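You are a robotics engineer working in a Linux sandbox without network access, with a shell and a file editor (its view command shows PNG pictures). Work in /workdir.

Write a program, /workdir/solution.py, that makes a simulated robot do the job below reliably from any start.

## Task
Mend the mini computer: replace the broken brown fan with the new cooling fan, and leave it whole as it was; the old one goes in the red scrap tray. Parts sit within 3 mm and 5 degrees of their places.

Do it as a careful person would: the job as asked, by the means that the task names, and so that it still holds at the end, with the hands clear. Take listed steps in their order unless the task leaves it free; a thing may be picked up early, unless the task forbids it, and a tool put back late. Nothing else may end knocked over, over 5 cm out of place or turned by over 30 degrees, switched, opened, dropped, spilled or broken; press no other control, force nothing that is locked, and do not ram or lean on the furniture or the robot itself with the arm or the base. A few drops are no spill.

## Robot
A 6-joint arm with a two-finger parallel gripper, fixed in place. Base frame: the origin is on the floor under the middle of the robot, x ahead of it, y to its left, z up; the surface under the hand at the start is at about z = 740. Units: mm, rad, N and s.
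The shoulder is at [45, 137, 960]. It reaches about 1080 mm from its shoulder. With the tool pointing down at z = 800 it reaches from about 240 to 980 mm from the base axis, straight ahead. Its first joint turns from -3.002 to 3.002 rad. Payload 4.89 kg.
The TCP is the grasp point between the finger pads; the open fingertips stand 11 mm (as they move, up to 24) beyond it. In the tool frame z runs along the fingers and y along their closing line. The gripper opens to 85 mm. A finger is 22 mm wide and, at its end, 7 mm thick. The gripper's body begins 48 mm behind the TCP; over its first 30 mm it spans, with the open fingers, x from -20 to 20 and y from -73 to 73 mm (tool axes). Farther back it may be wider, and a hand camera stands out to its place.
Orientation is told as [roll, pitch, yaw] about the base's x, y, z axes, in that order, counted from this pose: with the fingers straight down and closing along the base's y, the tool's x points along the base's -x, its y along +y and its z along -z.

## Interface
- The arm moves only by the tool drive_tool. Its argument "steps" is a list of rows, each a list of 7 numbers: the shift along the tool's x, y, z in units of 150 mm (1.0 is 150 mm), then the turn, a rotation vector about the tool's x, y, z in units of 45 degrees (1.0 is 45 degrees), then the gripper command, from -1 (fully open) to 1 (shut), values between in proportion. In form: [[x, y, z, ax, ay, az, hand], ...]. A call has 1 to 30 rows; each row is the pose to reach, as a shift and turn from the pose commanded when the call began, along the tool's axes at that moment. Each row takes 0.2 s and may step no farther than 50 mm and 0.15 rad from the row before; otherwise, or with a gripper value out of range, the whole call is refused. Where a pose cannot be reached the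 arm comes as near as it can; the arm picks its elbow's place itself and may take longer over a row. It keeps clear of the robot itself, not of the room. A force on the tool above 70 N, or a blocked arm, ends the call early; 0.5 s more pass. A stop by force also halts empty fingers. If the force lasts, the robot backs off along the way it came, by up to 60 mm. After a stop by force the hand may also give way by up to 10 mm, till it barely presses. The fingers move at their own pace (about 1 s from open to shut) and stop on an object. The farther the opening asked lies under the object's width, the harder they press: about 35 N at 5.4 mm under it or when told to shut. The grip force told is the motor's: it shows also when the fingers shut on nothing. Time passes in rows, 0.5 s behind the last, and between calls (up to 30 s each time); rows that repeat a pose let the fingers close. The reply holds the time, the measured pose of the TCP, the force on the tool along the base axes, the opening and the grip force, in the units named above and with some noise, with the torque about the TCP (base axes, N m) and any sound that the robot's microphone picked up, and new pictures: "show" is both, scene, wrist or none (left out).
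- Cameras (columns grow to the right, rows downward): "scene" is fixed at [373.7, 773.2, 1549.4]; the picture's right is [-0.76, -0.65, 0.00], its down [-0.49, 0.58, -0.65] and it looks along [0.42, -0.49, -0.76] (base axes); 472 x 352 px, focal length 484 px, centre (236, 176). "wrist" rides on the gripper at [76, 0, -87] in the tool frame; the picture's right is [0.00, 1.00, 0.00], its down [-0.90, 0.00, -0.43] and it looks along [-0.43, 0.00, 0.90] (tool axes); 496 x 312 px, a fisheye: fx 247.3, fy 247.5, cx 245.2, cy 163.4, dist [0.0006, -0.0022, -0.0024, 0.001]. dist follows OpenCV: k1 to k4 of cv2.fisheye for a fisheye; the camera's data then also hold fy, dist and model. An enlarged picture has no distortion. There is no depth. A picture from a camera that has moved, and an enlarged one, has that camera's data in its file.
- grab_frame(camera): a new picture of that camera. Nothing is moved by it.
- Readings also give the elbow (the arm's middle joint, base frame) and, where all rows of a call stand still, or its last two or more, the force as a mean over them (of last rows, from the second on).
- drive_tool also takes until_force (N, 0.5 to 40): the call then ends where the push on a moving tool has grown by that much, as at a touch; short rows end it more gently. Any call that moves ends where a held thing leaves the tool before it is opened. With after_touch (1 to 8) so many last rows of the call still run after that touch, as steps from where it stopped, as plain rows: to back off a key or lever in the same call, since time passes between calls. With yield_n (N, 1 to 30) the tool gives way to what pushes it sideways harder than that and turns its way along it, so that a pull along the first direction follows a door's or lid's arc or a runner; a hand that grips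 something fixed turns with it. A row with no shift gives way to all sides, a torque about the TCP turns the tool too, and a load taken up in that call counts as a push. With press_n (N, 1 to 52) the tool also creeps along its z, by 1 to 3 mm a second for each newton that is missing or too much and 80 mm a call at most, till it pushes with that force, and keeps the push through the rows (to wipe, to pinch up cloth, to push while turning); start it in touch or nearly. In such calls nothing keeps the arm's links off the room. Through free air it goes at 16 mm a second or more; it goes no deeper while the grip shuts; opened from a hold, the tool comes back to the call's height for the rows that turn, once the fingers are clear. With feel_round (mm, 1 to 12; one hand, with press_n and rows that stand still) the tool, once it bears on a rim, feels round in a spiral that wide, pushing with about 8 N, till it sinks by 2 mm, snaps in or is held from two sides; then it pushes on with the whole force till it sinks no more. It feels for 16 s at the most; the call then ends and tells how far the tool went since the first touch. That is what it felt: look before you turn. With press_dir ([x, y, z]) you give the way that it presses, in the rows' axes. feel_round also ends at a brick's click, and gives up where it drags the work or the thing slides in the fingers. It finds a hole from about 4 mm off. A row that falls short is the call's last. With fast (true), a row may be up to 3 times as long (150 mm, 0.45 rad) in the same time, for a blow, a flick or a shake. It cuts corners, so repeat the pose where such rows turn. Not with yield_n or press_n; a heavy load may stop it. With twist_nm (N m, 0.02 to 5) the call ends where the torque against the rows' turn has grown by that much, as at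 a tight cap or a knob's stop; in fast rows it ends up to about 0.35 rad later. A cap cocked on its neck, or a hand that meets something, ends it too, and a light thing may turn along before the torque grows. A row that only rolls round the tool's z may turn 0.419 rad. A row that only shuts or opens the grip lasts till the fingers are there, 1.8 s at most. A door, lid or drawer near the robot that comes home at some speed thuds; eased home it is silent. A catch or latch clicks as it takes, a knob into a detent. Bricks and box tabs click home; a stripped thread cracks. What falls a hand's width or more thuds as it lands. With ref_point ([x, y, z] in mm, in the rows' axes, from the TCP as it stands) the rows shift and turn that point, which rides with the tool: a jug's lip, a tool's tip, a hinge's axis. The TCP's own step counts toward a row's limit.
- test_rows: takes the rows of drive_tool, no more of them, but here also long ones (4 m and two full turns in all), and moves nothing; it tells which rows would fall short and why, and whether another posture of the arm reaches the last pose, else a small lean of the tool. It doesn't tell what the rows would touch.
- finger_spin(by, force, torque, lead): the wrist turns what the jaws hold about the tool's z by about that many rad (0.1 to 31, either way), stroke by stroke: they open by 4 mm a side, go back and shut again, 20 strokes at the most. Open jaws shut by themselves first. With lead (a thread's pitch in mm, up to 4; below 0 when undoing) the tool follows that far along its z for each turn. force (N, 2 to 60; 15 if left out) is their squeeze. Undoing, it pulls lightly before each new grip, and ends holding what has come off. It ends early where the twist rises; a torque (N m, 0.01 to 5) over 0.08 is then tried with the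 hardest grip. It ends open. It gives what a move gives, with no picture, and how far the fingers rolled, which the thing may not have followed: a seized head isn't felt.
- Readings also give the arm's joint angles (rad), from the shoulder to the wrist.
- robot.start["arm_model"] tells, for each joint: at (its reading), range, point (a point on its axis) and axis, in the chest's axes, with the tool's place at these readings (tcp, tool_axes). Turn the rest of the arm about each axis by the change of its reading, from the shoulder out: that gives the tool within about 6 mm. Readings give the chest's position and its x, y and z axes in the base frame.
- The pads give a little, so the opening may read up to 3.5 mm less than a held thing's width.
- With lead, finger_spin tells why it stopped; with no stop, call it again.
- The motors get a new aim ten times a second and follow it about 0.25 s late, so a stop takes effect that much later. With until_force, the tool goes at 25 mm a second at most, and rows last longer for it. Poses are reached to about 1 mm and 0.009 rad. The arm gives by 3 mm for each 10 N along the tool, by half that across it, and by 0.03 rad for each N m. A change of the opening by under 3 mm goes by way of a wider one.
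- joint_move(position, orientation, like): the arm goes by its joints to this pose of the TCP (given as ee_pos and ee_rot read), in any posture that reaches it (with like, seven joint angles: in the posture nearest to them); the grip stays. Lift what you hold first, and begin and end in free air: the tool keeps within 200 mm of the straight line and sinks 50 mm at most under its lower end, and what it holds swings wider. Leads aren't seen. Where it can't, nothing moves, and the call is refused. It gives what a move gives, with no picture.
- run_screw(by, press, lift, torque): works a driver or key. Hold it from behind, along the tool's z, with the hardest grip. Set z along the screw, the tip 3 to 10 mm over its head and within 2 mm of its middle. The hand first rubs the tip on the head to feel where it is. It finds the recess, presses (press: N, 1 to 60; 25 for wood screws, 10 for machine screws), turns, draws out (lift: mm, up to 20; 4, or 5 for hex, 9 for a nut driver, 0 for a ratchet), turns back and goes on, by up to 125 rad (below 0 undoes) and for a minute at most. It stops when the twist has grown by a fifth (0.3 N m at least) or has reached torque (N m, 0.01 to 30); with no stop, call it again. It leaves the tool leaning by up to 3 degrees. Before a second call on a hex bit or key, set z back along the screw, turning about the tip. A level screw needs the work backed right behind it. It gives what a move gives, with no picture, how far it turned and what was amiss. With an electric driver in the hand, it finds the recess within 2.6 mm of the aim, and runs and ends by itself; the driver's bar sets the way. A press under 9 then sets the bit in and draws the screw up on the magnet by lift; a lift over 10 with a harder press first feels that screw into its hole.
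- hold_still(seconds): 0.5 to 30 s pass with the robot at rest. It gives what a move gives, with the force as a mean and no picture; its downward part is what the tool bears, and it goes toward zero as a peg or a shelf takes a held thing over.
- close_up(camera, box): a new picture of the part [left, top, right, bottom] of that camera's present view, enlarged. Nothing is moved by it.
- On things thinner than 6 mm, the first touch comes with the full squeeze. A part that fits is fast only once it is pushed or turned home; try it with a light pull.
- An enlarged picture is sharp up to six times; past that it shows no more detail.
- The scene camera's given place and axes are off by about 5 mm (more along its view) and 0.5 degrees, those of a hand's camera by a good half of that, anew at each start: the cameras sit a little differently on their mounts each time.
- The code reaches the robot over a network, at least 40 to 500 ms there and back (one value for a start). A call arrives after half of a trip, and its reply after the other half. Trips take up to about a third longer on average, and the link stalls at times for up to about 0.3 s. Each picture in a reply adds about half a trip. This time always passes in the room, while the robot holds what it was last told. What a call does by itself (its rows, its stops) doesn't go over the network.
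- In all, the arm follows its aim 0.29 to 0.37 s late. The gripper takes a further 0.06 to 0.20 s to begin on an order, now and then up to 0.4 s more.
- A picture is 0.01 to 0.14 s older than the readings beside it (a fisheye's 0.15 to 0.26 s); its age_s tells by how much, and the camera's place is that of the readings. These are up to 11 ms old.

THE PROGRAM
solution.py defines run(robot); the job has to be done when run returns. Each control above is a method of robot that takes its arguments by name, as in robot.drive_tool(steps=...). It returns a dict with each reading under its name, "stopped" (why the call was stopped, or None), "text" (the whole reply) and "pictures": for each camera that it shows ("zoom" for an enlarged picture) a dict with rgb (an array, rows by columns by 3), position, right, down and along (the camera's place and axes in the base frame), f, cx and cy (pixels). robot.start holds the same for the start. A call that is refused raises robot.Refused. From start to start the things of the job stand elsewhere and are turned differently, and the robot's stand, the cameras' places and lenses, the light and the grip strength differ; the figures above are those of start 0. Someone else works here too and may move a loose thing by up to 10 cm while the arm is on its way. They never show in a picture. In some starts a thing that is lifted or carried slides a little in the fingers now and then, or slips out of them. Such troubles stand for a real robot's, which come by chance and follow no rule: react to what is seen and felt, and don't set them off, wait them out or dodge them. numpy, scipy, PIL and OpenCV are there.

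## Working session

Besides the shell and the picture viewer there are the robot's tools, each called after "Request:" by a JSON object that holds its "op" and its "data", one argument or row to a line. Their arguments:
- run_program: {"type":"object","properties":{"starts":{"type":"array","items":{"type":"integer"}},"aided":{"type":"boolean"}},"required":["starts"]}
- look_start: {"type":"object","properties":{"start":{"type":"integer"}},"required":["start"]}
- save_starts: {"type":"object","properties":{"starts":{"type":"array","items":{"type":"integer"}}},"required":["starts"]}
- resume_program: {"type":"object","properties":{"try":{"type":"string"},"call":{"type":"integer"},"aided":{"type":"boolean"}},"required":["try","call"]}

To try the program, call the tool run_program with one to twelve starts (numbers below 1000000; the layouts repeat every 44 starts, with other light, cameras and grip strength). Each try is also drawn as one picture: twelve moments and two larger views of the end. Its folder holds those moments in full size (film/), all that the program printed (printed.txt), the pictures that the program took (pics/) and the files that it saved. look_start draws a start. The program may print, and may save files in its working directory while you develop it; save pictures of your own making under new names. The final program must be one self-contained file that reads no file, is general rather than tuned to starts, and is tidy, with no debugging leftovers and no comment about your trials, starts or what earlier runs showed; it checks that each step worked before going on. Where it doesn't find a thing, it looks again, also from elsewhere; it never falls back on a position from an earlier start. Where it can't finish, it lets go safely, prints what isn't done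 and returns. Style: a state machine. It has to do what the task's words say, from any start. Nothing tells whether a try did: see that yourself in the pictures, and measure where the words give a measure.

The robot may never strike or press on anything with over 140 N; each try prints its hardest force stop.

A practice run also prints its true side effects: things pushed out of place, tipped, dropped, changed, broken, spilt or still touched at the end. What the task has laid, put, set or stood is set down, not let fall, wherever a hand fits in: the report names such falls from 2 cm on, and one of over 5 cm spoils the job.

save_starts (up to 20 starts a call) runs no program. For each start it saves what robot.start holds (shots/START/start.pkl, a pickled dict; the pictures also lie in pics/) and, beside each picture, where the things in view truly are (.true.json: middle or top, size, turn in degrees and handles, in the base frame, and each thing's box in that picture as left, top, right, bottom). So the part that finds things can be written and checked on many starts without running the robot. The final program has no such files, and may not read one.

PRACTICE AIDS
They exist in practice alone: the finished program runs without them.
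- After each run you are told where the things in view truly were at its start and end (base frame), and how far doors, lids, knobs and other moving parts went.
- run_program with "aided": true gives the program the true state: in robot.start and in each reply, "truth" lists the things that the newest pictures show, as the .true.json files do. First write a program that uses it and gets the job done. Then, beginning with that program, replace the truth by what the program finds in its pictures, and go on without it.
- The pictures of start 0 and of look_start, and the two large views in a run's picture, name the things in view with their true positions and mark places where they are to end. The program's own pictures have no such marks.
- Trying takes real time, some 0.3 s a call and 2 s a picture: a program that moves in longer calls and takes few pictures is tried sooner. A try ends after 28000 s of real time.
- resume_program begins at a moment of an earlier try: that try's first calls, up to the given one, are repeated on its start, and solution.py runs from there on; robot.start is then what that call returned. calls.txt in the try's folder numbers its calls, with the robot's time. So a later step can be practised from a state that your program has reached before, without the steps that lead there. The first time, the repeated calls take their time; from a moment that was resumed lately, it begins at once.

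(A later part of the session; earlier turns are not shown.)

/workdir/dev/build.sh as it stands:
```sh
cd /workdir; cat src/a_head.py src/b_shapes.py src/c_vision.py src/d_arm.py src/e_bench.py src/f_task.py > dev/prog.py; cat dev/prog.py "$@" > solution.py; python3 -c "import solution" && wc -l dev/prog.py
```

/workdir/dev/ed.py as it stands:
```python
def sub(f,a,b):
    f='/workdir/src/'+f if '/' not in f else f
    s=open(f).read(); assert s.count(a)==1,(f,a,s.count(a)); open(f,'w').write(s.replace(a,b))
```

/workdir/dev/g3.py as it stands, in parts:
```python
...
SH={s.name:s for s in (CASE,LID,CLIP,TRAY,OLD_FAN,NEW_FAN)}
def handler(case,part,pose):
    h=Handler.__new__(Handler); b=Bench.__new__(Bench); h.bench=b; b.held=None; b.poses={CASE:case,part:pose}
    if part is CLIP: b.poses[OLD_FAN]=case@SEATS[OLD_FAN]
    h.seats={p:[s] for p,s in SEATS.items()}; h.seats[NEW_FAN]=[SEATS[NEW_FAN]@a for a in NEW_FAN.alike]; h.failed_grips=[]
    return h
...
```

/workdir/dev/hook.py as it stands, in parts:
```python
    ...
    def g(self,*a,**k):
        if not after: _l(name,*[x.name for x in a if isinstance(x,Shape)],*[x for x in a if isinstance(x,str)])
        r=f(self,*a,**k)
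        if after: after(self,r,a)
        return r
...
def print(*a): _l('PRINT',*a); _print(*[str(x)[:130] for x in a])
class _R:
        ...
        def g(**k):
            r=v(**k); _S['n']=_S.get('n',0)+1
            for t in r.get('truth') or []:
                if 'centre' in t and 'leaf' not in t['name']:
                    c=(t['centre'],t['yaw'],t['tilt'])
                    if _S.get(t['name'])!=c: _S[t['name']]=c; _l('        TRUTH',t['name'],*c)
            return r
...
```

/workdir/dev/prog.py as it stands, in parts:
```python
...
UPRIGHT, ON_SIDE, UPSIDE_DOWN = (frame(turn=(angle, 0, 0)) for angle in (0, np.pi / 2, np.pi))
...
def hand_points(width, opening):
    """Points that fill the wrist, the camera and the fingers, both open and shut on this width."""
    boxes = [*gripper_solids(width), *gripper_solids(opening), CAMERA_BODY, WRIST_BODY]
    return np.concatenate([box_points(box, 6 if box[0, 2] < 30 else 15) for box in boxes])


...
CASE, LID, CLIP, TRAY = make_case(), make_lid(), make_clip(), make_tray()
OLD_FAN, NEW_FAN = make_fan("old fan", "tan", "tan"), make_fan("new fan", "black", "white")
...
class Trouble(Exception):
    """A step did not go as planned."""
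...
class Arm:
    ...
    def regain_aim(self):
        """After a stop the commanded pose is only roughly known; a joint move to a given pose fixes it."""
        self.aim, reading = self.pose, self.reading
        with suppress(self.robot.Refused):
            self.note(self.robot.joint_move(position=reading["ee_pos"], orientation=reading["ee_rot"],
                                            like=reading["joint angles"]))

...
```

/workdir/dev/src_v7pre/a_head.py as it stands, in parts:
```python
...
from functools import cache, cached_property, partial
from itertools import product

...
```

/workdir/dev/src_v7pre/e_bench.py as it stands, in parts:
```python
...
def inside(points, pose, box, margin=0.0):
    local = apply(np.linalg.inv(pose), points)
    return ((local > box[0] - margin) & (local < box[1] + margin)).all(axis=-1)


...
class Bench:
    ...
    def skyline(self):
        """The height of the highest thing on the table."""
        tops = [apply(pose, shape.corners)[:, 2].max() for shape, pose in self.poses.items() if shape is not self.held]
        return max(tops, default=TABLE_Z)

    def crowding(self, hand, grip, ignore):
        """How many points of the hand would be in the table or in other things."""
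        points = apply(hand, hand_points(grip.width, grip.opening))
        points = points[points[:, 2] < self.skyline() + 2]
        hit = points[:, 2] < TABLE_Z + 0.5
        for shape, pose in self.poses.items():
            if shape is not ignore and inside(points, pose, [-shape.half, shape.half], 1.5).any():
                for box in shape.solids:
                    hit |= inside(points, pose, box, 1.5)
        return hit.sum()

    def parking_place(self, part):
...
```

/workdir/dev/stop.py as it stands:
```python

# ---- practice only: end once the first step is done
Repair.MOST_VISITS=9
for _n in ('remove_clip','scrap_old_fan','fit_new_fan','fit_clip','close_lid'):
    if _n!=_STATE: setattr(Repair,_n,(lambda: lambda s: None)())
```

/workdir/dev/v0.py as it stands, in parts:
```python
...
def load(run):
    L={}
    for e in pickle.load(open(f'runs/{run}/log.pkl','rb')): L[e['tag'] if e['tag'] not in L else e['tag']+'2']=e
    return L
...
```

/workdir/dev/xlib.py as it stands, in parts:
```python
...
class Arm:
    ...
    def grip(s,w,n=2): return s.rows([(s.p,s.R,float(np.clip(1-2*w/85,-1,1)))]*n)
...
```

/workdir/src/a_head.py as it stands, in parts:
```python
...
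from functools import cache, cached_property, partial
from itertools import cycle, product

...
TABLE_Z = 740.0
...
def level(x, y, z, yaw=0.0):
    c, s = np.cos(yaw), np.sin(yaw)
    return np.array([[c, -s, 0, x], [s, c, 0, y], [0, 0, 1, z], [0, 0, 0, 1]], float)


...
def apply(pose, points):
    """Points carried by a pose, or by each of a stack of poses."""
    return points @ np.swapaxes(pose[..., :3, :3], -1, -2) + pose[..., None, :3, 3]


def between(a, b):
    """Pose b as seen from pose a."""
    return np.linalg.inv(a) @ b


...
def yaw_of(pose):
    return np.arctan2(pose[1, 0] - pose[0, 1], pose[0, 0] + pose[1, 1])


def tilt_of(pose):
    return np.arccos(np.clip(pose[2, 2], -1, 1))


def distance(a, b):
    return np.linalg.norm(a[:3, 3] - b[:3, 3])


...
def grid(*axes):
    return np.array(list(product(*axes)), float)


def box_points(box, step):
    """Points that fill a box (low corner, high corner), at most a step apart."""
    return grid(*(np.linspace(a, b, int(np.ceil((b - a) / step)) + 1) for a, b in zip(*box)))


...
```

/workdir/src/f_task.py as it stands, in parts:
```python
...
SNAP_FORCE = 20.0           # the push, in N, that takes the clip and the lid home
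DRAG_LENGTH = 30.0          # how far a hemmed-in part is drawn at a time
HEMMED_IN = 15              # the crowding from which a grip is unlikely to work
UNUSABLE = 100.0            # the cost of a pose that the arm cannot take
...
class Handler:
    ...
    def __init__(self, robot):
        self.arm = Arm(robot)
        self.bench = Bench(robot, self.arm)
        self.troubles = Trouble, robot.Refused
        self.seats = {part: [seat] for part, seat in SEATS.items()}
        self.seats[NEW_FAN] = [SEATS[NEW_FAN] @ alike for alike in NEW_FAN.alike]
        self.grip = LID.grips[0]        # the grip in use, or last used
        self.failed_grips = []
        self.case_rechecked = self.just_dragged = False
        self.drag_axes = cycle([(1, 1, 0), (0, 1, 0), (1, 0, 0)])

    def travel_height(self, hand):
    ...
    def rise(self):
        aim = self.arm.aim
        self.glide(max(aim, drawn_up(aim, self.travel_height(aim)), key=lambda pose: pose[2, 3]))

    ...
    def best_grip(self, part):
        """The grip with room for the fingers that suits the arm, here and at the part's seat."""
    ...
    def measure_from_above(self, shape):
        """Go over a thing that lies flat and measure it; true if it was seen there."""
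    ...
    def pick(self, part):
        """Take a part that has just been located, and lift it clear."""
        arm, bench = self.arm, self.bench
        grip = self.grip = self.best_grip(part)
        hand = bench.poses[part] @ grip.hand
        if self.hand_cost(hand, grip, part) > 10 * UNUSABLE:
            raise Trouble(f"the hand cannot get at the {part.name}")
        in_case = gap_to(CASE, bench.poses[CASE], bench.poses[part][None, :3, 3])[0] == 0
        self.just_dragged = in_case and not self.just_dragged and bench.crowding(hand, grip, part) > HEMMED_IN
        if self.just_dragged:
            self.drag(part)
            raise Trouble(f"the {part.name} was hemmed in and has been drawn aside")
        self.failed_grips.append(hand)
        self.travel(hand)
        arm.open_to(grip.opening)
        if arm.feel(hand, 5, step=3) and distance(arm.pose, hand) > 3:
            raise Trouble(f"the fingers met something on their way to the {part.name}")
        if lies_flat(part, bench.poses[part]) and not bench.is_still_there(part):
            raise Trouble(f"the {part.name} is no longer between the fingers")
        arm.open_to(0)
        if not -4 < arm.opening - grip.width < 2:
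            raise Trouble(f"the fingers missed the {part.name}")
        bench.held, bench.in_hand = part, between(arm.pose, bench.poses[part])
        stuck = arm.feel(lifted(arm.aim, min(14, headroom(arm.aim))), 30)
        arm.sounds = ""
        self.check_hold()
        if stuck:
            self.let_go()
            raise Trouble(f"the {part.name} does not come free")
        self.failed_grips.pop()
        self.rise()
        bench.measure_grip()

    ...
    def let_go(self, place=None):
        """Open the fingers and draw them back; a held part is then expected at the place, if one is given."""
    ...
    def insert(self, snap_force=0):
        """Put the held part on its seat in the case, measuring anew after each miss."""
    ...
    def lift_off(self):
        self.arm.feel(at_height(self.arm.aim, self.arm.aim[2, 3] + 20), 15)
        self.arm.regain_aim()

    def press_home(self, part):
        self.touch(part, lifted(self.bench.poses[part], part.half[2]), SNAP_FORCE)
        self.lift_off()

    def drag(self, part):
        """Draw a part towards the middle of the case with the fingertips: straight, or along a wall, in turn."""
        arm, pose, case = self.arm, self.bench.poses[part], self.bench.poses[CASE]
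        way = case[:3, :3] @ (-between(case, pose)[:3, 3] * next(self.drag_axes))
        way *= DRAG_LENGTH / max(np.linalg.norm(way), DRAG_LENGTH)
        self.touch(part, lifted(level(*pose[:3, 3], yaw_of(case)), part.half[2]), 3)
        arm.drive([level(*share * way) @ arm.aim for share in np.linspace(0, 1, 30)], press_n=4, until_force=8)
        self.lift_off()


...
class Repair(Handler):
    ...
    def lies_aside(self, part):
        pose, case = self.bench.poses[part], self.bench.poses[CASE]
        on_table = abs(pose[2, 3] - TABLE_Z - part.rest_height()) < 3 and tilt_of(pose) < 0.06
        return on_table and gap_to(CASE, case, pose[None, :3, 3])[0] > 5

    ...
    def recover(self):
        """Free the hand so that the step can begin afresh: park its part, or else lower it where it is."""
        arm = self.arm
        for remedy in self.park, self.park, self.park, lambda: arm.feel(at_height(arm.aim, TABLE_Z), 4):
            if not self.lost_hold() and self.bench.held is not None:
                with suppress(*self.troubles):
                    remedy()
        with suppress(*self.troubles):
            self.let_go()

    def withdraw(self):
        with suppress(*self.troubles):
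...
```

```bash
cd /workdir; cp -r src dev/src_v7cycle; python3 - <<'E'
import sys; sys.path.insert(0,'dev')
from ed import sub
sub('a_head.py','from itertools import cycle, product','from itertools import product')
sub('f_task.py','''        self.drag_axes = cycle([(1, 1, 0), (0, 1, 0), (1, 0, 0)])
''','')
sub('f_task.py','''        self.failed_grips = []
''','''        self.failed_grips, self.drag_goals = [], []
''')
sub('e_bench.py','''    def crowding(self, hand, grip, ignore):
        """How many points of the hand would be in the table or in other things."""
        points = apply(hand, hand_points(grip.width, grip.opening))
        points = points[points[:, 2] < self.skyline() + 2]
        hit = points[:, 2] < TABLE_Z + 0.5
        for shape, pose in self.poses.items():
            if shape is not ignore and inside(points, pose, [-shape.half, shape.half], 1.5).any():
                for box in shape.solids:
                    hit |= inside(points, pose, box, 1.5)
        return hit.sum()
''','''    def overlap(self, points, ignore, margin=0.0):
        """How many of these points are in the table or in other things."""
        points = points[points[:, 2] < self.skyline() + 2]
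        hit = points[:, 2] < TABLE_Z + 0.5
        for shape, pose in self.poses.items():
            if shape is not ignore and inside(points, pose, [-shape.half, shape.half], margin).any():
                for box in shape.solids:
                    hit |= inside(points, pose, box, margin)
        return hit.sum()

    def crowding(self, hand, grip, ignore):
        return self.overlap(apply(hand, hand_points(grip.width, grip.opening)), ignore, 1.5)
''')
sub('f_task.py','''    def drag(self, part):
        """Draw a part towards the middle of the case with the fingertips: straight, or along a wall, in turn."""
        arm, pose, case = self.arm, self.bench.poses[part], self.bench.poses[CASE]
        way = case[:3, :3] @ (-between(case, pose)[:3, 3] * next(self.drag_axes))
        way *= DRAG_LENGTH / max(np.linalg.norm(way), DRAG_LENGTH)
''','''    def roomier_place(self, part):
        """A place near a part, not tried before, to which it can slide and where the fingers have room."""
        bench, pose = self.bench, self.bench.poses[part]
        body = np.concatenate([box_points(box, 4) for box in part.solids])
        grips = [grip for grip in part.grips if tilt_of(pose @ grip.hand) < 0.5]

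        def cost(place):
            crowding = min(bench.crowding(place @ grip.hand, grip, part) + grip.cost for grip in grips)
            repeats = sum(distance(place, goal) < 6 for goal in self.drag_goals)
            return crowding + bench.overlap(apply(place, body), part) + 50 * repeats

        ways = apply(level(0, 0, 0, yaw_of(bench.poses[CASE])), grid(DRAGS, DRAGS, [0]))
        return min((level(*way) @ pose for way in ways if way.any()), key=cost)

    def drag(self, part):
        """Draw a hemmed-in part aside with the fingertips."""
        arm, pose, case = self.arm, self.bench.poses[part], self.bench.poses[CASE]
        self.drag_goals.append(self.roomier_place(part))
        way = (self.drag_goals[-1] - pose)[:3, 3]
''')
sub('f_task.py','''DRAG_LENGTH = 30.0          # how far a hemmed-in part is drawn at a time
''','''DRAGS = 0, -8, 8, -24, 24   # how far a hemmed-in part may be drawn along each wall of the case
''')
E
cat > dev/g4.py <<'E'
exec(open('dev/g3.py').read().split("if __name__")[0])
L=pickle.load(open('dev/landed.pkl','rb'))
def last(run,k,name):
    F=pickle.load(open('runs/%s/fits.pkl'%run,'rb')); f=F[k]; return (run,name,f[1][0][4],f[3],'')
X=[last('037_start24',1,'old fan'),last('039_start37',1,'clip'),last('039_start37',3,'clip'),last('040_start43',1,'clip'),last('040_start43',9,'clip'),last('036_start192',1,'old fan')]
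for d,n,case,pose,res in X+L:
    part=SH[n]
    if part is OLD_FAN and tilt_of(pose)>np.pi/2: pose=pose@UPSIDE_DOWN
    h=handler(case,part,pose); h.drag_goals=[]; g=h.best_grip(part)
    p=between(case,pose); cr=h.bench.crowding(pose@g.hand,g,part)
    if cr<=HEMMED_IN: continue
    body=np.concatenate([box_points(box, 4) for box in part.solids])
    print('%-12s %-7s'%(d,n),np.round(p[:3,3]).astype(int),'yaw %4.0f tilt %3.0f'%(np.degrees(yaw_of(p)),np.degrees(tilt_of(p))),'crowd',cr,'overlap',h.bench.overlap(apply(pose,body),part),res)
    for k in range(3):
        h.bench.poses[part]=pose; t=time.time(); q=h.roomier_place(part); t=time.time()-t; h.drag_goals.append(q)
        h.bench.poses[part]=q; g=h.best_grip(part)
        print('      way',np.round(between(case,q)[:2,3]-p[:2,3]),'crowd',h.bench.crowding(q@g.hand,g,part),'overlap',h.bench.overlap(apply(q,body),part),'%.1fs'%t)
E
python3 dev/g4.py
```

```text
037_start24  old fan [ 47 -35  -2] yaw   84 tilt  12 crowd 92 overlap 20 
      way [-0. 24.] crowd 0 overlap 38 2.1s
      way [-8. 24.] crowd 0 overlap 64 2.1s
      way [ 8. 24.] crowd 0 overlap 69 2.1s
039_start37  clip    [-47 -11  -9] yaw  -71 tilt  97 crowd 23 overlap 37 
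      way [-0. -8.] crowd 1 overlap 42 0.5s
      way [-8. -8.] crowd 0 overlap 49 0.5s
      way [-8. -0.] crowd 6 overlap 49 0.5s
039_start37  clip    [-41 -10 -10] yaw  -72 tilt 108 crowd 121 overlap 16 
      way [-8. -8.] crowd 13 overlap 29 0.3s
      way [-24.   0.] crowd 4 overlap 48 0.3s
      way [-24.   8.] crowd 6 overlap 51 0.3s
040_start43  clip    [-43 -10  -7] yaw  -98 tilt 158 crowd 54 overlap 0 
      way [0. 8.] crowd 26 overlap 0 1.2s
      way [ 0. 24.] crowd 31 overlap 7 1.2s
      way [-0. -8.] crowd 74 overlap 6 1.2s
040_start43  clip    [-43  -3 -10] yaw  -86 tilt 104 crowd 76 overlap 8 
      way [ 8. -8.] crowd 13 overlap 18 0.3s
      way [ 8. -0.] crowd 10 overlap 28 0.2s
      way [8. 8.] crowd 7 overlap 40 0.3s
036_start192 old fan [36 40  1] yaw  178 tilt  29 crowd 37 overlap 1 
      way [-24.   0.] crowd 0 overlap 27 0.8s
      way [-8.  0.] crowd 11 overlap 14 0.8s
      way [-8. -8.] crowd 11 overlap 18 0.8s
017_start25  new fan [ 50 -24  -2] yaw   90 tilt  12 crowd 63 overlap 34 ok
      way [ 0. 24.] crowd 0 overlap 44 2.2s
      way [0. 8.] crowd 24 overlap 38 2.1s
      way [ 8. -0.] crowd 0 overlap 70 2.1s
018_start34  new fan [45 21  2] yaw  -87 tilt  21 crowd 24 overlap 10 ok
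      way [ -8. -24.] crowd 0 overlap 0 2.0s
      way [-8. -8.] crowd 1 overlap 0 2.0s
      way [  0. -24.] crowd 0 overlap 14 2.0s
025_start14  old fan [ 48 -49   8] yaw  180 tilt  67 crowd 18 overlap 0 ok
      way [-8.  0.] crowd 8 overlap 0 1.2s
      way [0. 8.] crowd 18 overlap 16 1.3s
      way [-8.  8.] crowd 8 overlap 28 1.3s
025_start31  old fan [ 31 -24   4] yaw  -91 tilt  41 crowd 16 overlap 1  the fingers met something on th
      way [-0. 24.] crowd 0 overlap 5 1.0s
      way [0. 8.] crowd 0 overlap 3 0.9s
      way [-8. 24.] crowd 0 overlap 28 1.0s
025_start5   clip    [ 40  -3 -12] yaw  128 tilt 179 crowd 36 overlap 50  the fingers met something on th
      way [  0. -24.] crowd 15 overlap 60 1.2s
      way [0. 8.] crowd 30 overlap 50 1.2s
      way [ 0. -8.] crowd 35 overlap 50 1.2s
025_start5   clip    [ 40  16 -12] yaw  136 tilt 180 crowd 58 overlap 52 ok
      way [ 0. -8.] crowd 21 overlap 50 1.2s
      way [  0. -24.] crowd 39 overlap 50 1.2s
      way [ 0. 24.] crowd 1 overlap 60 1.2s
030_start24  old fan [ 47 -35  -3] yaw   -6 tilt  12 crowd 100 overlap 20  the fingers missed the old fan
      way [-0. 24.] crowd 0 overlap 44 2.1s
      way [ -8. -24.] crowd 0 overlap 72 2.1s
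      way [ -0. -24.] crowd 0 overlap 72 2.0s
030_start37  clip    [-47 -11  -9] yaw  -71 tilt  97 crowd 26 overlap 14  the part slipped out of the fin
      way [ 0. -8.] crowd 1 overlap 22 0.5s
      way [-8. -8.] crowd 0 overlap 34 0.4s
      way [-8. -0.] crowd 6 overlap 28 0.5s
030_start37  clip    [-49  12  -9] yaw  113 tilt  98 crowd 94 overlap 37  the fingers met something on th
      way [ -0. -24.] crowd 22 overlap 29 0.5s
      way [ -8. -24.] crowd 14 overlap 52 0.5s
      way [  8. -24.] crowd 53 overlap 20 0.5s
030_start43  new fan [ 42 -26   4] yaw   65 tilt 159 crowd 32 overlap 1  the fingers met something on th
      way [-8.  0.] crowd 9 overlap 2 1.8s
      way [-8.  8.] crowd 3 overlap 2 1.8s
      way [-0.  8.] crowd 41 overlap 2 1.8s
030_start43  clip    [-40 -10  -7] yaw  148 tilt 170 crowd 74 overlap 1  the fingers missed the clip
      way [-24.   0.] crowd 6 overlap 27 1.3s
      way [-24.  -8.] crowd 6 overlap 28 1.3s
      way [-24. -24.] crowd 6 overlap 30 1.3s
035_start192 old fan [36 40  1] yaw  178 tilt  30 crowd 35 overlap 2 failed
      way [-24.  -0.] crowd 0 overlap 28 0.7s
      way [-8.  0.] crowd 10 overlap 14 0.7s
      way [-8. -8.] crowd 10 overlap 19 0.7s
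```

```bash
cd /workdir; python3 dev/mkres.py 030_start37 53 remove_clip && sh dev/build.sh dev/hook.py dev/resume.py dev/stop.py
```

```text
1359 dev/prog.py
```

Request:
{"op": "resume_program", "data": {
  "try": "030_start37",
  "call": 53,
  "aided": true
}}

```text
start 37: the program ran to its end; ended at 785 s after 194 calls; force stops 0; side effects: none; picture: runs/041_start37/film.png
truly, at the start (base frame, mm): mini computer case middle [337.0, 791.0, 770.0], turned -45.0 degrees; cooling fan middle [380.0, 501.0, 747.0], turned 122.0 degrees; vented lid middle [337.0, 791.0, 805.0], turned -45.0 degrees; red scrap tray top [520.0, 624.0, 744.0], turned -116.0 degrees; red scrap tray middle [520.0, 624.0, 752.0], turned -116.0 degrees
truly, at the end (base frame, mm): mini computer case middle [327.0, 799.0, 770.0], turned -48.0 degrees; cooling fan middle [380.0, 501.0, 747.0], turned 122.0 degrees; blue fan clip middle [304.0, 831.0, 761.0], turned 140.0 degrees; vented lid middle [209.0, 600.0, 752.0], turned -45.0 degrees; broken brown fan middle [328.0, 799.0, 773.0], turned -48.0 degrees; red scrap tray top [520.0, 624.0, 744.0], turned -116.0 degrees; red scrap tray middle [520.0, 624.0, 752.0], turned -116.0 degrees
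Trouble with the step to take the fan clip off: the clip was hemmed in and has been drawn aside
Trouble with the step to take the fan clip off: the fingers met something on their way to the clip
Trouble with the step to take the fan clip off: the clip was hemmed in and has been drawn aside
Trouble with the step to take the fan clip off: the fingers met something on their way to the clip
Trouble with the step to take the fan clip off: the clip was hemmed in and has been drawn aside
Trouble with the step to take the fan clip off: the fingers met something on their way to the clip
Trouble with the step to take the fan clip off: the clip was hemmed in and has been drawn aside
Trouble with the step to take the fan clip off: the fingers met something on their way to the clip
Trouble with the step to take the fan clip off: the clip was hemmed in and has been drawn aside
Not done: take the fan clip off; put the old fan in the tray; fit the new fan; put the clip back; put the lid back; check the result
```

```bash
cd /workdir; sh dev/build.sh dev/hook.py dev/res192.py dev/stop.py
```

```text
1359 dev/prog.py
```

Request:
{"op": "resume_program", "data": {
  "try": "035_start192",
  "call": 78,
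  "aided": true
}}

```text
start 192: the program ran to its end; ended at 568 s after 125 calls; force stops 0; side effects: none; picture: runs/042_start192/film.png
truly, at the start (base frame, mm): mini computer case middle [629.0, 474.0, 770.0], turned -97.0 degrees; cooling fan middle [655.0, 210.0, 747.0], turned -124.0 degrees; vented lid middle [629.0, 474.0, 805.0], turned -97.0 degrees; red scrap tray top [809.0, 266.0, 744.0], turned -144.0 degrees
truly, at the end (base frame, mm): mini computer case middle [629.0, 474.0, 770.0], turned -97.0 degrees; cooling fan middle [655.0, 210.0, 747.0], turned -124.0 degrees; blue fan clip middle [520.0, 241.0, 747.0], turned -97.0 degrees; vented lid middle [399.0, 411.0, 752.0], turned -97.0 degrees; broken brown fan middle [811.0, 266.0, 751.0], turned -54.0 degrees; red scrap tray top [809.0, 266.0, 744.0], turned -144.0 degrees; red scrap tray middle [809.0, 266.0, 752.0], turned -144.0 degrees
Trouble with the step to put the old fan in the tray: the old fan was hemmed in and has been drawn aside
Trouble with the step to put the old fan in the tray: the old fan hangs askew and has to be taken anew
Trouble with the step to put the old fan in the tray: stopped in row 12: the held thing left the tool; the commanded pose is now t
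Done: the new fan is in, the computer is closed and the old fan is in the tray.
```

```bash
cd /workdir; ls runs | tail -3; grep -n "grip w\|FALLEN 25\|TRUTH blue\|TRUTH mini\|TROUBLE\|drag\|stopped" runs/041_start37/log.txt | cut -c1-175 | head -70; echo; grep -n "grip w\|FALLEN 25\|TRUTH bro\|TROUBLE\|drag\|stopped" runs/042_start192/log.txt | cut -c1-175 | head -50
```

```text
040_start43
041_start37
042_start192
1:  88.8 c1           TRUTH mini computer case [337.0, 791.0, 770.0] -45.0 0
3:  88.8 c1           TRUTH blue fan clip [295.0, 816.0, 762.0] 154.0 98
28: 145.3 c21     fit#1 clip   295.5  815.6  761.7 yaw   63.4 tilt 96.9 q 0.77 FALLEN 25.0 8s
30: 145.3 c21    grip w 33.4 o 49.4 at [ 0. 27.  9.] rel tilt 90   306.5  810.3  787.9 yaw  -26.3 tilt  6.9 cost 24.9
31: 145.3 c21  drag clip
34: 163.0 c24          TRUTH blue fan clip [295.0, 816.0, 763.0] 145.0 97
35: 168.6 c24        drive   290.0  815.5  795.7 yaw   44.5 tilt  8.1 err [-2.1 -0.1 20.8] F [-0.3, 0.5, 0.5] o 0.0  stopped in row 24: the force on the tool changed by as muc
36: 168.6 c25          TRUTH blue fan clip [293.0, 812.0, 764.0] 10.0 85
38: 175.4 c26          TRUTH blue fan clip [297.0, 811.0, 762.0] 145.0 110
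40: 179.5 c27    TROUBLE the clip was hemmed in and has been drawn aside
44: 179.5 c28          TRUTH mini computer case [335.0, 792.0, 770.0] -46.0 0
45: 179.5 c28          TRUTH blue fan clip [295.0, 813.0, 762.0] 144.0 110
66: 227.9 c43     fit#3 clip   295.6  812.2  760.8 yaw -114.8 tilt 108.0 q 0.83 FALLEN 25.0 9s
68: 227.9 c43    grip w 33.4 o 49.4 at [ 0. 27.  9.] rel tilt 90   310.2  803.2  784.1 yaw  -27.8 tilt 18.2 cost 63.5
71: 245.1 c45        drive   314.9  800.4  802.8 yaw  -27.9 tilt 18.2 err [ 4.7 -2.8 18.7] F [-0.4, 0.0, 1.6] o 49.6  stopped in row 21: the force on the tool changed by as mu
72: 245.1 c45    TROUBLE the fingers met something on their way to the clip
95: 288.3 c60     fit#5 clip   295.6  812.4  760.5 yaw -114.9 tilt 107.9 q 0.79 FALLEN 25.0 9s
97: 288.3 c60    grip w 33.4 o 49.4 at [ 0. 27.  9.] rel tilt 90   310.1  803.4  783.8 yaw  152.1 tilt 18.1 cost 63.6
98: 288.3 c60  drag clip
101: 305.1 c63          TRUTH blue fan clip [295.0, 813.0, 762.0] 145.0 109
102: 310.7 c63        drive   292.8  814.5  795.7 yaw   44.3 tilt  5.5 err [-1.1  0.4 21.8] F [0.7, -0.4, 0.9] o 0.0  stopped in row 24: the force on the tool changed by as mu
103: 310.7 c64          TRUTH blue fan clip [292.0, 813.0, 763.0] -23.0 85
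105: 317.5 c65          TRUTH blue fan clip [294.0, 812.0, 762.0] 152.0 104
107: 321.6 c66    TROUBLE the clip was hemmed in and has been drawn aside
111: 321.6 c67          TRUTH mini computer case [332.0, 794.0, 770.0] -47.0 0
112: 321.6 c67          TRUTH blue fan clip [292.0, 814.0, 762.0] 150.0 105
133: 369.1 c82     fit#7 clip   293.1  814.0  761.0 yaw   60.6 tilt 103.9 q 0.80 FALLEN 25.0 9s
135: 369.1 c82    grip w 33.4 o 49.4 at [ 0. 27.  9.] rel tilt 90   306.4  806.5  785.4 yaw  150.6 tilt 13.9 cost 21.3
139: 393.6 c85        drive   310.2  804.3  803.7 yaw  150.7 tilt 13.9 err [ 3.8 -2.2 18.3] F [0.5, 1.0, 0.8] o 49.3  stopped in row 20: the force on the tool changed by as mu
140: 393.6 c85    TROUBLE the fingers met something on their way to the clip
163: 436.7 c100    fit#9 clip   293.1  813.9  761.0 yaw   60.3 tilt 103.9 q 0.79 FALLEN 25.0 9s
165: 436.7 c100   grip w 33.4 o 49.4 at [ 0. 23.  9.] rel tilt 90   305.7  806.9  781.5 yaw  -29.5 tilt 13.9 cost 23.3
166: 436.7 c100 drag clip
169: 455.1 c103         TRUTH blue fan clip [293.0, 814.0, 762.0] 141.0 105
170: 460.7 c103       drive   286.8  813.7  795.4 yaw   44.8 tilt  7.9 err [-2.9 -0.3 21.2] F [-0.4, -0.7, 0.1] o 0.1  stopped in row 24: the force on the tool changed by as m
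171: 460.7 c104         TRUTH blue fan clip [291.0, 818.0, 764.0] -8.0 82
173: 467.6 c105         TRUTH blue fan clip [295.0, 816.0, 761.0] 143.0 112
175: 471.6 c106   TROUBLE the clip was hemmed in and has been drawn aside
179: 471.6 c107         TRUTH mini computer case [329.0, 796.0, 770.0] -48.0 0
180: 471.6 c107         TRUTH blue fan clip [294.0, 819.0, 761.0] 143.0 113
201: 519.3 c122    fit#11 clip   294.2  818.2  760.0 yaw   52.0 tilt 111.2 q 0.80 FALLEN 25.0 8s
203: 519.3 c122   grip w 33.4 o 49.4 at [ 0. 27.  9.] rel tilt 90   308.7  807.0  782.3 yaw  142.2 tilt 21.2 cost 54.6
206: 539.1 c125         TRUTH blue fan clip [294.0, 819.0, 761.0] 142.0 113
207: 543.8 c125       drive   315.2  801.9  804.4 yaw  142.4 tilt 21.2 err [ 6.5 -5.1 22.1] F [0.2, -0.1, 0.5] o 50.2  stopped in row 20: the force on the tool changed by as m
208: 543.8 c125   TROUBLE the fingers met something on their way to the clip
230: 587.6 c140    fit#13 clip   294.2  818.2  760.0 yaw   52.3 tilt 111.4 q 0.82 FALLEN 25.0 9s
232: 587.6 c140   grip w 33.4 o 49.4 at [ 0. 27.  9.] rel tilt 90   308.8  806.9  782.2 yaw  -37.7 tilt 21.4 cost 56.8
233: 587.6 c140 drag clip
236: 605.8 c143         TRUTH blue fan clip [294.0, 818.0, 761.0] 141.0 113
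237: 611.3 c143       drive   294.6  818.2  795.1 yaw   44.6 tilt  0.2 err [ 0.4  0.  21.7] F [-0.4, -0.5, 0.6] o 0.0  stopped in row 24: the force on the tool changed by as m
238: 611.3 c144         TRUTH blue fan clip [296.0, 826.0, 763.0] -36.0 88
240: 618.1 c145         TRUTH blue fan clip [299.0, 824.0, 761.0] 142.0 113
242: 622.2 c146   TROUBLE the clip was hemmed in and has been drawn aside
246: 622.2 c147         TRUTH mini computer case [328.0, 798.0, 770.0] -48.0 0
247: 622.2 c147         TRUTH blue fan clip [298.0, 825.0, 761.0] 142.0 113
268: 670.1 c162    fit#15 clip   298.8  824.8  759.9 yaw -128.3 tilt 111.5 q 0.83 FALLEN 25.0 8s
270: 670.1 c162   grip w 33.4 o 49.4 at [ 0. 27.  9.] rel tilt 90   313.3  813.5  782.0 yaw  141.9 tilt 21.6 cost 59.6
273: 694.7 c165       drive   319.9  808.6  803.8 yaw  141.8 tilt 21.6 err [ 6.6 -4.9 21.8] F [-1.0, -0.2, 0.6] o 50.2  stopped in row 21: the force on the tool changed by as 
274: 694.7 c165   TROUBLE the fingers met something on their way to the clip
296: 737.8 c180    fit#17 clip   298.8  825.0  759.2 yaw   52.5 tilt 111.5 q 0.81 FALLEN 25.0 9s
298: 737.8 c180   grip w 33.4 o 49.4 at [ 0. 27.  9.] rel tilt 90   313.2  813.5  781.4 yaw  -37.9 tilt 21.5 cost 70.8
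299: 737.8 c180 drag clip
302: 756.0 c183         TRUTH blue fan clip [298.0, 825.0, 761.0] 141.0 113
303: 761.4 c183       drive   298.7  824.9  795.0 yaw   44.7 tilt  0.3 err [-0.1 -0.1 22.4] F [-0.3, -0.6, 1.1] o 0.4  stopped in row 24: the force on the tool changed by as m
304: 761.4 c184         TRUTH blue fan clip [300.0, 832.0, 763.0] -37.0 88
306: 768.2 c185         TRUTH blue fan clip [303.0, 830.0, 761.0] 142.0 113
308: 772.3 c186   TROUBLE the clip was hemmed in and has been drawn aside
312: 772.3 c187         TRUTH mini computer case [327.0, 799.0, 770.0] -48.0 0
313: 772.3 c187         TRUTH blue fan clip [303.0, 831.0, 761.0] 141.0 113
315: 774.1 c188         TRUTH blue fan clip [304.0, 831.0, 761.0] 140.0 113

5: 151.8 c1           TRUTH broken brown fan [663.0, 434.0, 771.0] -100.0 30
27: 212.8 c20     fit#1 old fan   664.0  433.0  771.2 yaw  170.0 tilt 30.4 q 0.73 FALLEN 25.0 12s
33: 236.1 c23    grip w 50 o 57.0 at [ 0. 34. 18.] rel tilt 45   644.2  436.6  803.8 yaw   -9.9 tilt 14.6 cost 33.4
34: 236.1 c23  drag old fan
37: 248.4 c26        drive   663.8  432.9  809.9 yaw   -7.4 tilt  0.2 err [-0.2 -0.1 25. ] F [1.0, -0.1, 0.3] o 0.0  stopped in row 21: the force on the tool changed by as muc
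38: 248.4 c27          TRUTH broken brown fan [664.0, 439.0, 772.0] -99.0 30
40: 255.3 c28          TRUTH broken brown fan [664.0, 439.0, 771.0] -99.0 31
42: 259.6 c29    TROUBLE the old fan was hemmed in and has been drawn aside
64: 307.9 c44     fit#4 old fan   664.2  438.9  772.6 yaw  -99.5 tilt 30.5 q 0.72 FALLEN 25.0 11s
69: 323.3 c46    grip w 50 o 66.0 at [ 0. 34. 18.] rel tilt 45   644.4  442.1  805.2 yaw   -9.6 tilt 14.5 cost 14.4
73: 333.3 c50          TRUTH broken brown fan [664.0, 439.0, 771.0] -100.0 30
75: 335.7 c51          TRUTH broken brown fan [664.0, 439.0, 785.0] -100.0 30
77: 338.2 c52          TRUTH broken brown fan [663.0, 438.0, 835.0] -100.0 30
81: 340.3 c53    TROUBLE the old fan hangs askew and has to be taken anew
85: 340.3 c54          TRUTH broken brown fan [565.0, 275.0, 823.0] -46.0 4
89: 345.6 c56          TRUTH broken brown fan [608.0, 319.0, 750.0] -45.0 6
90: 352.8 c56        drive   582.2  292.5  766.0 yaw   45.1 tilt 51.1 err [-5.7 -5.4 11.8] F [0.7, 0.7, 0.8] o 49.6  stopped in row 29: the force on the tool changed by as muc
91: 352.8 c57          TRUTH broken brown fan [608.0, 318.0, 750.0] -45.0 6
96: 352.8 c58          TRUTH broken brown fan [607.0, 318.0, 747.0] -45.0 0
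118: 409.0 c75     fit#10 old fan   607.5  317.0  747.2 yaw  134.9 tilt  0.7 q 0.78 FALLEN 25.0 13s
127: 444.1 c82          TRUTH broken brown fan [607.0, 318.0, 748.0] -45.0 0
129: 447.1 c83          TRUTH broken brown fan [607.0, 317.0, 761.0] -45.0 0
131: 449.6 c84          TRUTH broken brown fan [607.0, 317.0, 823.0] -45.0 0
135: 451.9 c86          TRUTH broken brown fan [684.0, 298.0, 747.0] -49.0 0
136: 455.8 c86        drive   772.2  274.5  839.8 yaw  -52.4 tilt  0.3 err [-38.5   8.8  -0.6] F [0.2, -0.1, -0.8] o 0.0  stopped in row 12: the held thing left the tool; the 
137: 456.9 c87    TROUBLE stopped in row 12: the held thing left the tool; the commanded pose is now the measured one
138: 456.9 c87  PRINT Trouble with the step to put the old fan in the tray: stopped in row 12: the held thing left the tool; the commanded pose is now the measured one
160: 509.0 c103    fit#15 old fan   684.1  296.9  747.2 yaw   41.1 tilt  0.1 q 0.77 FALLEN 25.0 12s
168: 535.6 c109         TRUTH broken brown fan [683.0, 298.0, 747.0] -49.0 0
170: 538.5 c110         TRUTH broken brown fan [683.0, 298.0, 760.0] -49.0 0
172: 541.0 c111         TRUTH broken brown fan [683.0, 299.0, 824.0] -49.0 0
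174: 543.3 c112         TRUTH broken brown fan [683.0, 298.0, 824.0] -49.0 0
177: 543.3 c113         TRUTH broken brown fan [812.0, 266.0, 823.0] -54.0 0
181: 547.4 c115         TRUTH broken brown fan [811.0, 266.0, 752.0] -54.0 0
182: 554.2 c115       drive   811.9  264.9  768.3 yaw  -53.7 tilt  0.1 err [ 0.7 -0.3 14.3] F [1.0, -0.3, 0.5] o 50.0  stopped in row 27: the force on the tool changed by as m
185: 554.2 c116         TRUTH broken brown fan [811.0, 266.0, 751.0] -54.0 0
```

```bash
cd /workdir; python3 - <<'E'
import sys; sys.path.insert(0,'dev')
from ed import sub
sub('f_task.py','''DRAGS = 0, -8, 8, -24, 24   # how far a hemmed-in part may be drawn along each wall of the case
''','''DRAG_LENGTH = 22.0          # how far a hemmed-in part is drawn along a wall of the case
''')
sub('f_task.py','''        ways = apply(level(0, 0, 0, yaw_of(bench.poses[CASE])), grid(DRAGS, DRAGS, [0]))
''','''        ways = DRAG_LENGTH * grid((-1, 0, 1), (-1, 0, 1), [0]) @ bench.poses[CASE][:3, :3].T
''')
sub('f_task.py','''        self.case_rechecked = self.just_dragged = False
''','''        self.case_rechecked = self.grip_failed = False
''')
sub('f_task.py','''        self.just_dragged = in_case and not self.just_dragged and bench.crowding(hand, grip, part) > HEMMED_IN
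        if self.just_dragged:
            self.drag(part)
            raise Trouble(f"the {part.name} was hemmed in and has been drawn aside")
        self.failed_grips.append(hand)
''','''        if self.grip_failed and in_case and bench.crowding(hand, grip, part) > HEMMED_IN:
            self.grip_failed = False
            self.drag(part)
            raise Trouble(f"the {part.name} was hemmed in and had to be drawn aside")
        self.grip_failed = True             # until the part has come free
        self.failed_grips.append(hand)
''')
sub('f_task.py','''        self.failed_grips.pop()
''','''        self.grip_failed = False
        self.failed_grips.pop()
''')
sub('f_task.py','''        self.arm.regain_aim()

    def press_home''','''        self.arm.regain_aim()
        self.rise()

    def press_home''')
E
python3 dev/g4.py | head -48; python3 dev/mkres.py 030_start37 53 remove_clip && sed -i 's/MOST_VISITS=9/MOST_VISITS=12/' dev/stop.py && sh dev/build.sh dev/hook.py dev/resume.py dev/stop.py
```

```text
037_start24  old fan [ 47 -35  -2] yaw   84 tilt  12 crowd 92 overlap 20 
      way [-0. 22.] crowd 0 overlap 37 0.7s
      way [22.  0.] crowd 0 overlap 74 0.7s
      way [22. 22.] crowd 0 overlap 74 0.8s
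039_start37  clip    [-47 -11  -9] yaw  -71 tilt  97 crowd 23 overlap 37 
      way [ -0. -22.] crowd 48 overlap 31 0.2s
      way [-22.   0.] crowd 27 overlap 54 0.2s
      way [-22.  22.] crowd 54 overlap 64 0.2s
039_start37  clip    [-41 -10 -10] yaw  -72 tilt 108 crowd 121 overlap 16 
      way [-22.   0.] crowd 2 overlap 49 0.1s
      way [-22.  22.] crowd 21 overlap 55 0.1s
      way [-22.   0.] crowd 2 overlap 49 0.1s
040_start43  clip    [-43 -10  -7] yaw  -98 tilt 158 crowd 54 overlap 0 
      way [-0. 22.] crowd 21 overlap 7 0.4s
      way [  0. -22.] crowd 102 overlap 11 0.4s
      way [-0. 22.] crowd 21 overlap 7 0.4s
040_start43  clip    [-43  -3 -10] yaw  -86 tilt 104 crowd 76 overlap 8 
      way [-0. 22.] crowd 74 overlap 18 0.1s
      way [-0. 22.] crowd 74 overlap 18 0.1s
      way [  0. -22.] crowd 142 overlap 12 0.1s
036_start192 old fan [36 40  1] yaw  178 tilt  29 crowd 37 overlap 1 
      way [-22.   0.] crowd 0 overlap 29 0.3s
      way [22.  0.] crowd 1 overlap 71 0.3s
      way [ 22. -22.] crowd 0 overlap 74 0.3s
017_start25  new fan [ 50 -24  -2] yaw   90 tilt  12 crowd 63 overlap 34 ok
      way [ 0. 22.] crowd 0 overlap 44 0.8s
      way [22.  0.] crowd 0 overlap 80 0.8s
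      way [22. 22.] crowd 0 overlap 80 0.8s
018_start34  new fan [45 21  2] yaw  -87 tilt  21 crowd 24 overlap 10 ok
      way [  0. -22.] crowd 0 overlap 14 0.7s
      way [-22. -22.] crowd 0 overlap 42 0.7s
      way [  0. -22.] crowd 0 overlap 14 0.7s
025_start14  old fan [ 48 -49   8] yaw  180 tilt  67 crowd 18 overlap 0 ok
      way [-22.   0.] crowd 0 overlap 20 0.4s
      way [ 0. 22.] crowd 18 overlap 42 0.4s
      way [-22.   0.] crowd 0 overlap 20 0.4s
025_start31  old fan [ 31 -24   4] yaw  -91 tilt  41 crowd 16 overlap 1  the fingers met something on th
      way [ 0. 22.] crowd 0 overlap 5 0.4s
      way [22. 22.] crowd 0 overlap 48 0.4s
      way [ 0. 22.] crowd 0 overlap 5 0.4s
025_start5   clip    [ 40  -3 -12] yaw  128 tilt 179 crowd 36 overlap 50  the fingers met something on th
      way [  0. -22.] crowd 24 overlap 60 0.4s
      way [ 0. 22.] crowd 65 overlap 60 0.5s
      way [  0. -22.] crowd 24 overlap 60 0.4s
025_start5   clip    [ 40  16 -12] yaw  136 tilt 180 crowd 58 overlap 52 ok
      way [  0. -22.] crowd 39 overlap 50 0.5s
      way [ 0. 22.] crowd 6 overlap 60 0.5s
      way [  0. -22.] crowd 39 overlap 50 0.4s
1362 dev/prog.py
```

Request:
{"op": "resume_program", "data": {
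  "try": "030_start37",
  "call": 53,
  "aided": true
}}

```text
start 37: the program ran to its end; ended at 833 s after 215 calls; force stops 0; side effects: none; picture: runs/043_start37/film.png
truly, at the start (base frame, mm): mini computer case middle [337.0, 791.0, 770.0], turned -45.0 degrees; cooling fan middle [380.0, 501.0, 747.0], turned 122.0 degrees; vented lid middle [337.0, 791.0, 805.0], turned -45.0 degrees; red scrap tray top [520.0, 624.0, 744.0], turned -116.0 degrees; red scrap tray middle [520.0, 624.0, 752.0], turned -116.0 degrees
truly, at the end (base frame, mm): mini computer case middle [353.0, 811.0, 770.0], turned -41.0 degrees; cooling fan middle [380.0, 501.0, 747.0], turned 122.0 degrees; blue fan clip middle [164.0, 811.0, 747.0], turned 2.0 degrees; vented lid middle [209.0, 600.0, 752.0], turned -45.0 degrees; broken brown fan middle [361.0, 813.0, 778.0], turned -21.0 degrees; red scrap tray top [520.0, 624.0, 744.0], turned -116.0 degrees
Trouble with the step to take the fan clip off: the fingers missed the clip
Trouble with the step to take the fan clip off: the clip was hemmed in and had to be drawn aside
Trouble with the step to take the fan clip off: the fingers missed the clip
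Trouble with the step to take the fan clip off: the clip was hemmed in and had to be drawn aside
Trouble with the step to take the fan clip off: the part slipped out of the fingers
Trouble with the step to take the fan clip off: the clip was hemmed in and had to be drawn aside
Trouble with the step to take the fan clip off: the fingers missed the clip
Trouble with the step to take the fan clip off: the clip was hemmed in and had to be drawn aside
Done: the new fan is in, the computer is closed and the old fan is in the tray.
```

```bash
cd /workdir; grep -n "grip w\|FALLEN 25\|TRUTH blue\|TRUTH mini\|TRUTH bro\|TROUBLE\|drag\|stopped" runs/043_start37/log.txt | cut -c1-170 | head -90
```

```text
1:  88.8 c1           TRUTH mini computer case [337.0, 791.0, 770.0] -45.0 0
3:  88.8 c1           TRUTH blue fan clip [295.0, 816.0, 762.0] 154.0 98
5:  88.8 c1           TRUTH broken brown fan [337.0, 791.0, 773.0] -45.0 0
28: 145.9 c21     fit#1 clip   295.4  815.6  761.4 yaw   63.4 tilt 97.0 q 0.78 FALLEN 25.0 9s
30: 145.9 c21    grip w 33.4 o 49.4 at [ 0. 27.  9.] rel tilt 90   306.5  810.3  787.5 yaw  -26.3 tilt  7.1 cost 24.9
35: 172.8 c26          TRUTH mini computer case [348.0, 806.0, 770.0] -45.0 0
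36: 172.8 c26          TRUTH blue fan clip [303.0, 827.0, 762.0] 140.0 98
37: 172.8 c26          TRUTH broken brown fan [349.0, 806.0, 774.0] -45.0 0
39: 174.6 c26    TROUBLE the fingers missed the clip
43: 174.6 c27          TRUTH blue fan clip [303.0, 828.0, 762.0] 159.0 98
44: 174.6 c27          TRUTH broken brown fan [349.0, 806.0, 773.0] -45.0 0
64: 220.8 c42     fit#3 clip   304.1  827.8  761.1 yaw   69.5 tilt 97.8 q 0.75 FALLEN 25.0 9s
66: 220.8 c42    grip w 33.4 o 49.4 at [ 0. 27.  9.] rel tilt 90   315.9  823.2  787.0 yaw  -20.7 tilt  7.8 cost 90.8
67: 220.8 c42  drag clip
70: 237.5 c45          TRUTH blue fan clip [304.0, 827.0, 763.0] 134.0 96
71: 243.2 c45        drive   304.4  827.9  795.0 yaw   44.4 tilt  0.3 err [ 0.3  0.1 20.5] F [0.5, 0.5, 1.5] o 0.1  stopped in row 25: the force on the tool changed by as
72: 243.2 c46          TRUTH blue fan clip [303.0, 824.0, 763.0] 50.0 89
74: 250.0 c47          TRUTH blue fan clip [305.0, 824.0, 762.0] 153.0 102
77: 255.9 c49    TROUBLE the clip was hemmed in and had to be drawn aside
98: 300.4 c63     fit#5 clip   305.7  823.5  761.5 yaw -103.4 tilt 101.8 q 0.79 FALLEN 25.0 9s
100: 300.4 c63    grip w 33.4 o 49.4 at [ 0. 27.  9.] rel tilt 90   319.3  818.5  786.5 yaw  -16.1 tilt 12.1 cost 146.0
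103: 318.0 c66          TRUTH mini computer case [350.0, 808.0, 770.0] -43.0 0
104: 318.0 c66          TRUTH blue fan clip [306.0, 823.0, 762.0] 147.0 100
105: 318.0 c66          TRUTH broken brown fan [351.0, 808.0, 773.0] -43.0 0
107: 319.9 c66    TROUBLE the fingers missed the clip
111: 319.9 c67          TRUTH blue fan clip [306.0, 824.0, 763.0] 136.0 96
131: 365.2 c82     fit#7 clip   306.6  823.5  761.5 yaw -100.6 tilt 96.9 q 0.75 FALLEN 25.0 8s
133: 365.2 c82    grip w 33.4 o 49.4 at [ 0. 27.  9.] rel tilt 90   318.0  818.7  787.6 yaw  165.4 tilt  7.9 cost 144.2
134: 365.2 c82  drag clip
137: 381.3 c85          TRUTH blue fan clip [306.0, 824.0, 763.0] 135.0 95
138: 386.8 c85        drive   304.0  825.9  795.2 yaw   44.3 tilt  5.7 err [-0.9  0.7 20.4] F [0.1, 0.0, 0.8] o 0.0  stopped in row 24: the force on the tool changed by a
139: 386.8 c86          TRUTH blue fan clip [305.0, 823.0, 763.0] 75.0 90
141: 393.7 c87          TRUTH blue fan clip [305.0, 823.0, 763.0] 83.0 90
144: 399.6 c89    TROUBLE the clip was hemmed in and had to be drawn aside
165: 442.9 c103    fit#9 clip   305.8  822.7  761.3 yaw   83.3 tilt 90.4 q 0.74 FALLEN 25.0 8s
167: 442.9 c103   grip w 33.4 o 49.4 at [ 0. 27.  9.] rel tilt 90   314.6  819.4  788.5 yaw  -10.3 tilt  3.6 cost 124.5
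170: 460.1 c106         TRUTH blue fan clip [305.0, 822.0, 764.0] 88.0 91
171: 460.1 c106         TRUTH broken brown fan [350.0, 809.0, 775.0] -45.0 2
173: 461.8 c107         TRUTH mini computer case [353.0, 810.0, 770.0] -40.0 0
174: 461.8 c107         TRUTH blue fan clip [308.0, 820.0, 775.0] 99.0 95
175: 461.8 c107         TRUTH broken brown fan [353.0, 814.0, 782.0] -42.0 20
177: 464.2 c107   TROUBLE the part slipped out of the fingers
181: 464.2 c108         TRUTH mini computer case [353.0, 811.0, 770.0] -41.0 0
182: 464.2 c108         TRUTH blue fan clip [308.0, 828.0, 762.0] -161.0 93
183: 464.2 c108         TRUTH broken brown fan [361.0, 813.0, 778.0] -21.0 11
203: 509.5 c123    fit#11 clip   309.1  827.6  761.3 yaw -114.9 tilt 91.4 q 0.79 FALLEN 25.0 7s
205: 509.5 c123   grip w 33.4 o 40.4 at [ 0. 27.  9.] rel tilt 90   299.7  830.2  788.4 yaw  -22.4 tilt  2.8 cost 64.7
206: 509.5 c123 drag clip
209: 524.7 c126         TRUTH blue fan clip [308.0, 828.0, 762.0] -144.0 92
210: 530.5 c126       drive   306.3  831.0  794.2 yaw   44.6 tilt  5.6 err [-1.1  1.7 19.6] F [0.4, 0.4, 0.2] o 0.1  stopped in row 25: the force on the tool changed by a
211: 530.5 c127         TRUTH blue fan clip [316.0, 835.0, 763.0] -29.0 85
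213: 537.3 c128         TRUTH blue fan clip [315.0, 836.0, 762.0] -119.0 90
216: 543.2 c130   TROUBLE the clip was hemmed in and had to be drawn aside
237: 586.4 c144    fit#13 clip   316.2  835.7  761.8 yaw   64.3 tilt 89.2 q 0.79 FALLEN 25.0 8s
239: 586.4 c144   grip w 33.4 o 40.4 at [ 0. 27.  9.] rel tilt 90   307.8  838.0  789.3 yaw  -23.2 tilt  2.7 cost 61.7
242: 602.5 c147         TRUTH blue fan clip [314.0, 832.0, 762.0] -122.0 90
243: 604.0 c147       drive   308.3  838.0  792.7 yaw  -23.1 tilt  2.6 err [0.5 0.  3.4] F [1.0, 1.3, 1.3] o 0.1  stopped in row 1: the held thing left the tool; the comm
244: 604.0 c147   TROUBLE the fingers missed the clip
248: 604.0 c148         TRUTH blue fan clip [315.0, 835.0, 762.0] -121.0 90
268: 649.6 c163    fit#15 clip   315.7  834.8  761.2 yaw -116.1 tilt 90.3 q 0.80 FALLEN 25.0 9s
270: 649.6 c163   grip w 33.4 o 40.4 at [ 0. 27.  9.] rel tilt 90   306.9  837.3  788.5 yaw  156.5 tilt  2.6 cost 59.7
271: 649.6 c163 drag clip
274: 666.1 c166         TRUTH blue fan clip [315.0, 835.0, 762.0] -117.0 90
275: 671.9 c166       drive   310.0  834.6  793.1 yaw   44.4 tilt  8.1 err [-2.3 -0.2 18.7] F [0.6, -0.4, 1.1] o 0.1  stopped in row 26: the force on the tool changed by 
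276: 671.9 c167         TRUTH blue fan clip [307.0, 826.0, 762.0] -165.0 93
280: 684.6 c170   TROUBLE the clip was hemmed in and had to be drawn aside
301: 729.2 c184    fit#17 clip   307.9  826.3  761.8 yaw -116.1 tilt 91.9 q 0.80 FALLEN 25.0 10s
303: 729.2 c184   grip w 33.4 o 40.4 at [ 0. 27.  9.] rel tilt 90   298.3  829.1  788.8 yaw  -23.5 tilt  3.2 cost 58.7
306: 747.6 c187         TRUTH blue fan clip [307.0, 826.0, 762.0] -164.0 93
308: 749.0 c188         TRUTH blue fan clip [307.0, 826.0, 777.0] -164.0 93
310: 751.5 c189         TRUTH blue fan clip [308.0, 827.0, 826.0] -164.0 93
315: 753.6 c191         TRUTH blue fan clip [308.0, 827.0, 830.0] -164.0 93
317: 756.1 c192         TRUTH blue fan clip [232.0, 811.0, 832.0] 0.0 41
321: 759.9 c194         TRUTH blue fan clip [160.0, 810.0, 760.0] 1.0 41
322: 766.5 c194       drive   174.6  810.2  783.5 yaw   -0.2 tilt 49.9 err [18.1  0.8 18.4] F [-1.2, 0.8, -0.2] o 33.9  stopped in row 26: the force on the tool changed b
327: 766.5 c196         TRUTH blue fan clip [164.0, 811.0, 747.0] 2.0 0
347: 815.4 c211    fit#22 clip   164.6  811.2  746.1 yaw  -88.1 tilt  0.3 q 0.89 FALLEN 25.0 10s
```

```bash
cd /workdir; python3 - <<'E'
import sys; sys.path.insert(0,'dev')
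from ed import sub
sub('f_task.py','''        with suppress(*self.troubles):
            self.let_go()

''','''        with suppress(*self.troubles):
            self.let_go()
            if self.grip_failed and self.lies_aside(LID):
                self.measure_from_above(CASE)       # the fingers may have pushed it

''')
E
python3 dev/mkres.py 030_start37 53 remove_clip && sh dev/build.sh dev/hook.py dev/resume.py dev/stop.py
```

```text
1364 dev/prog.py
```

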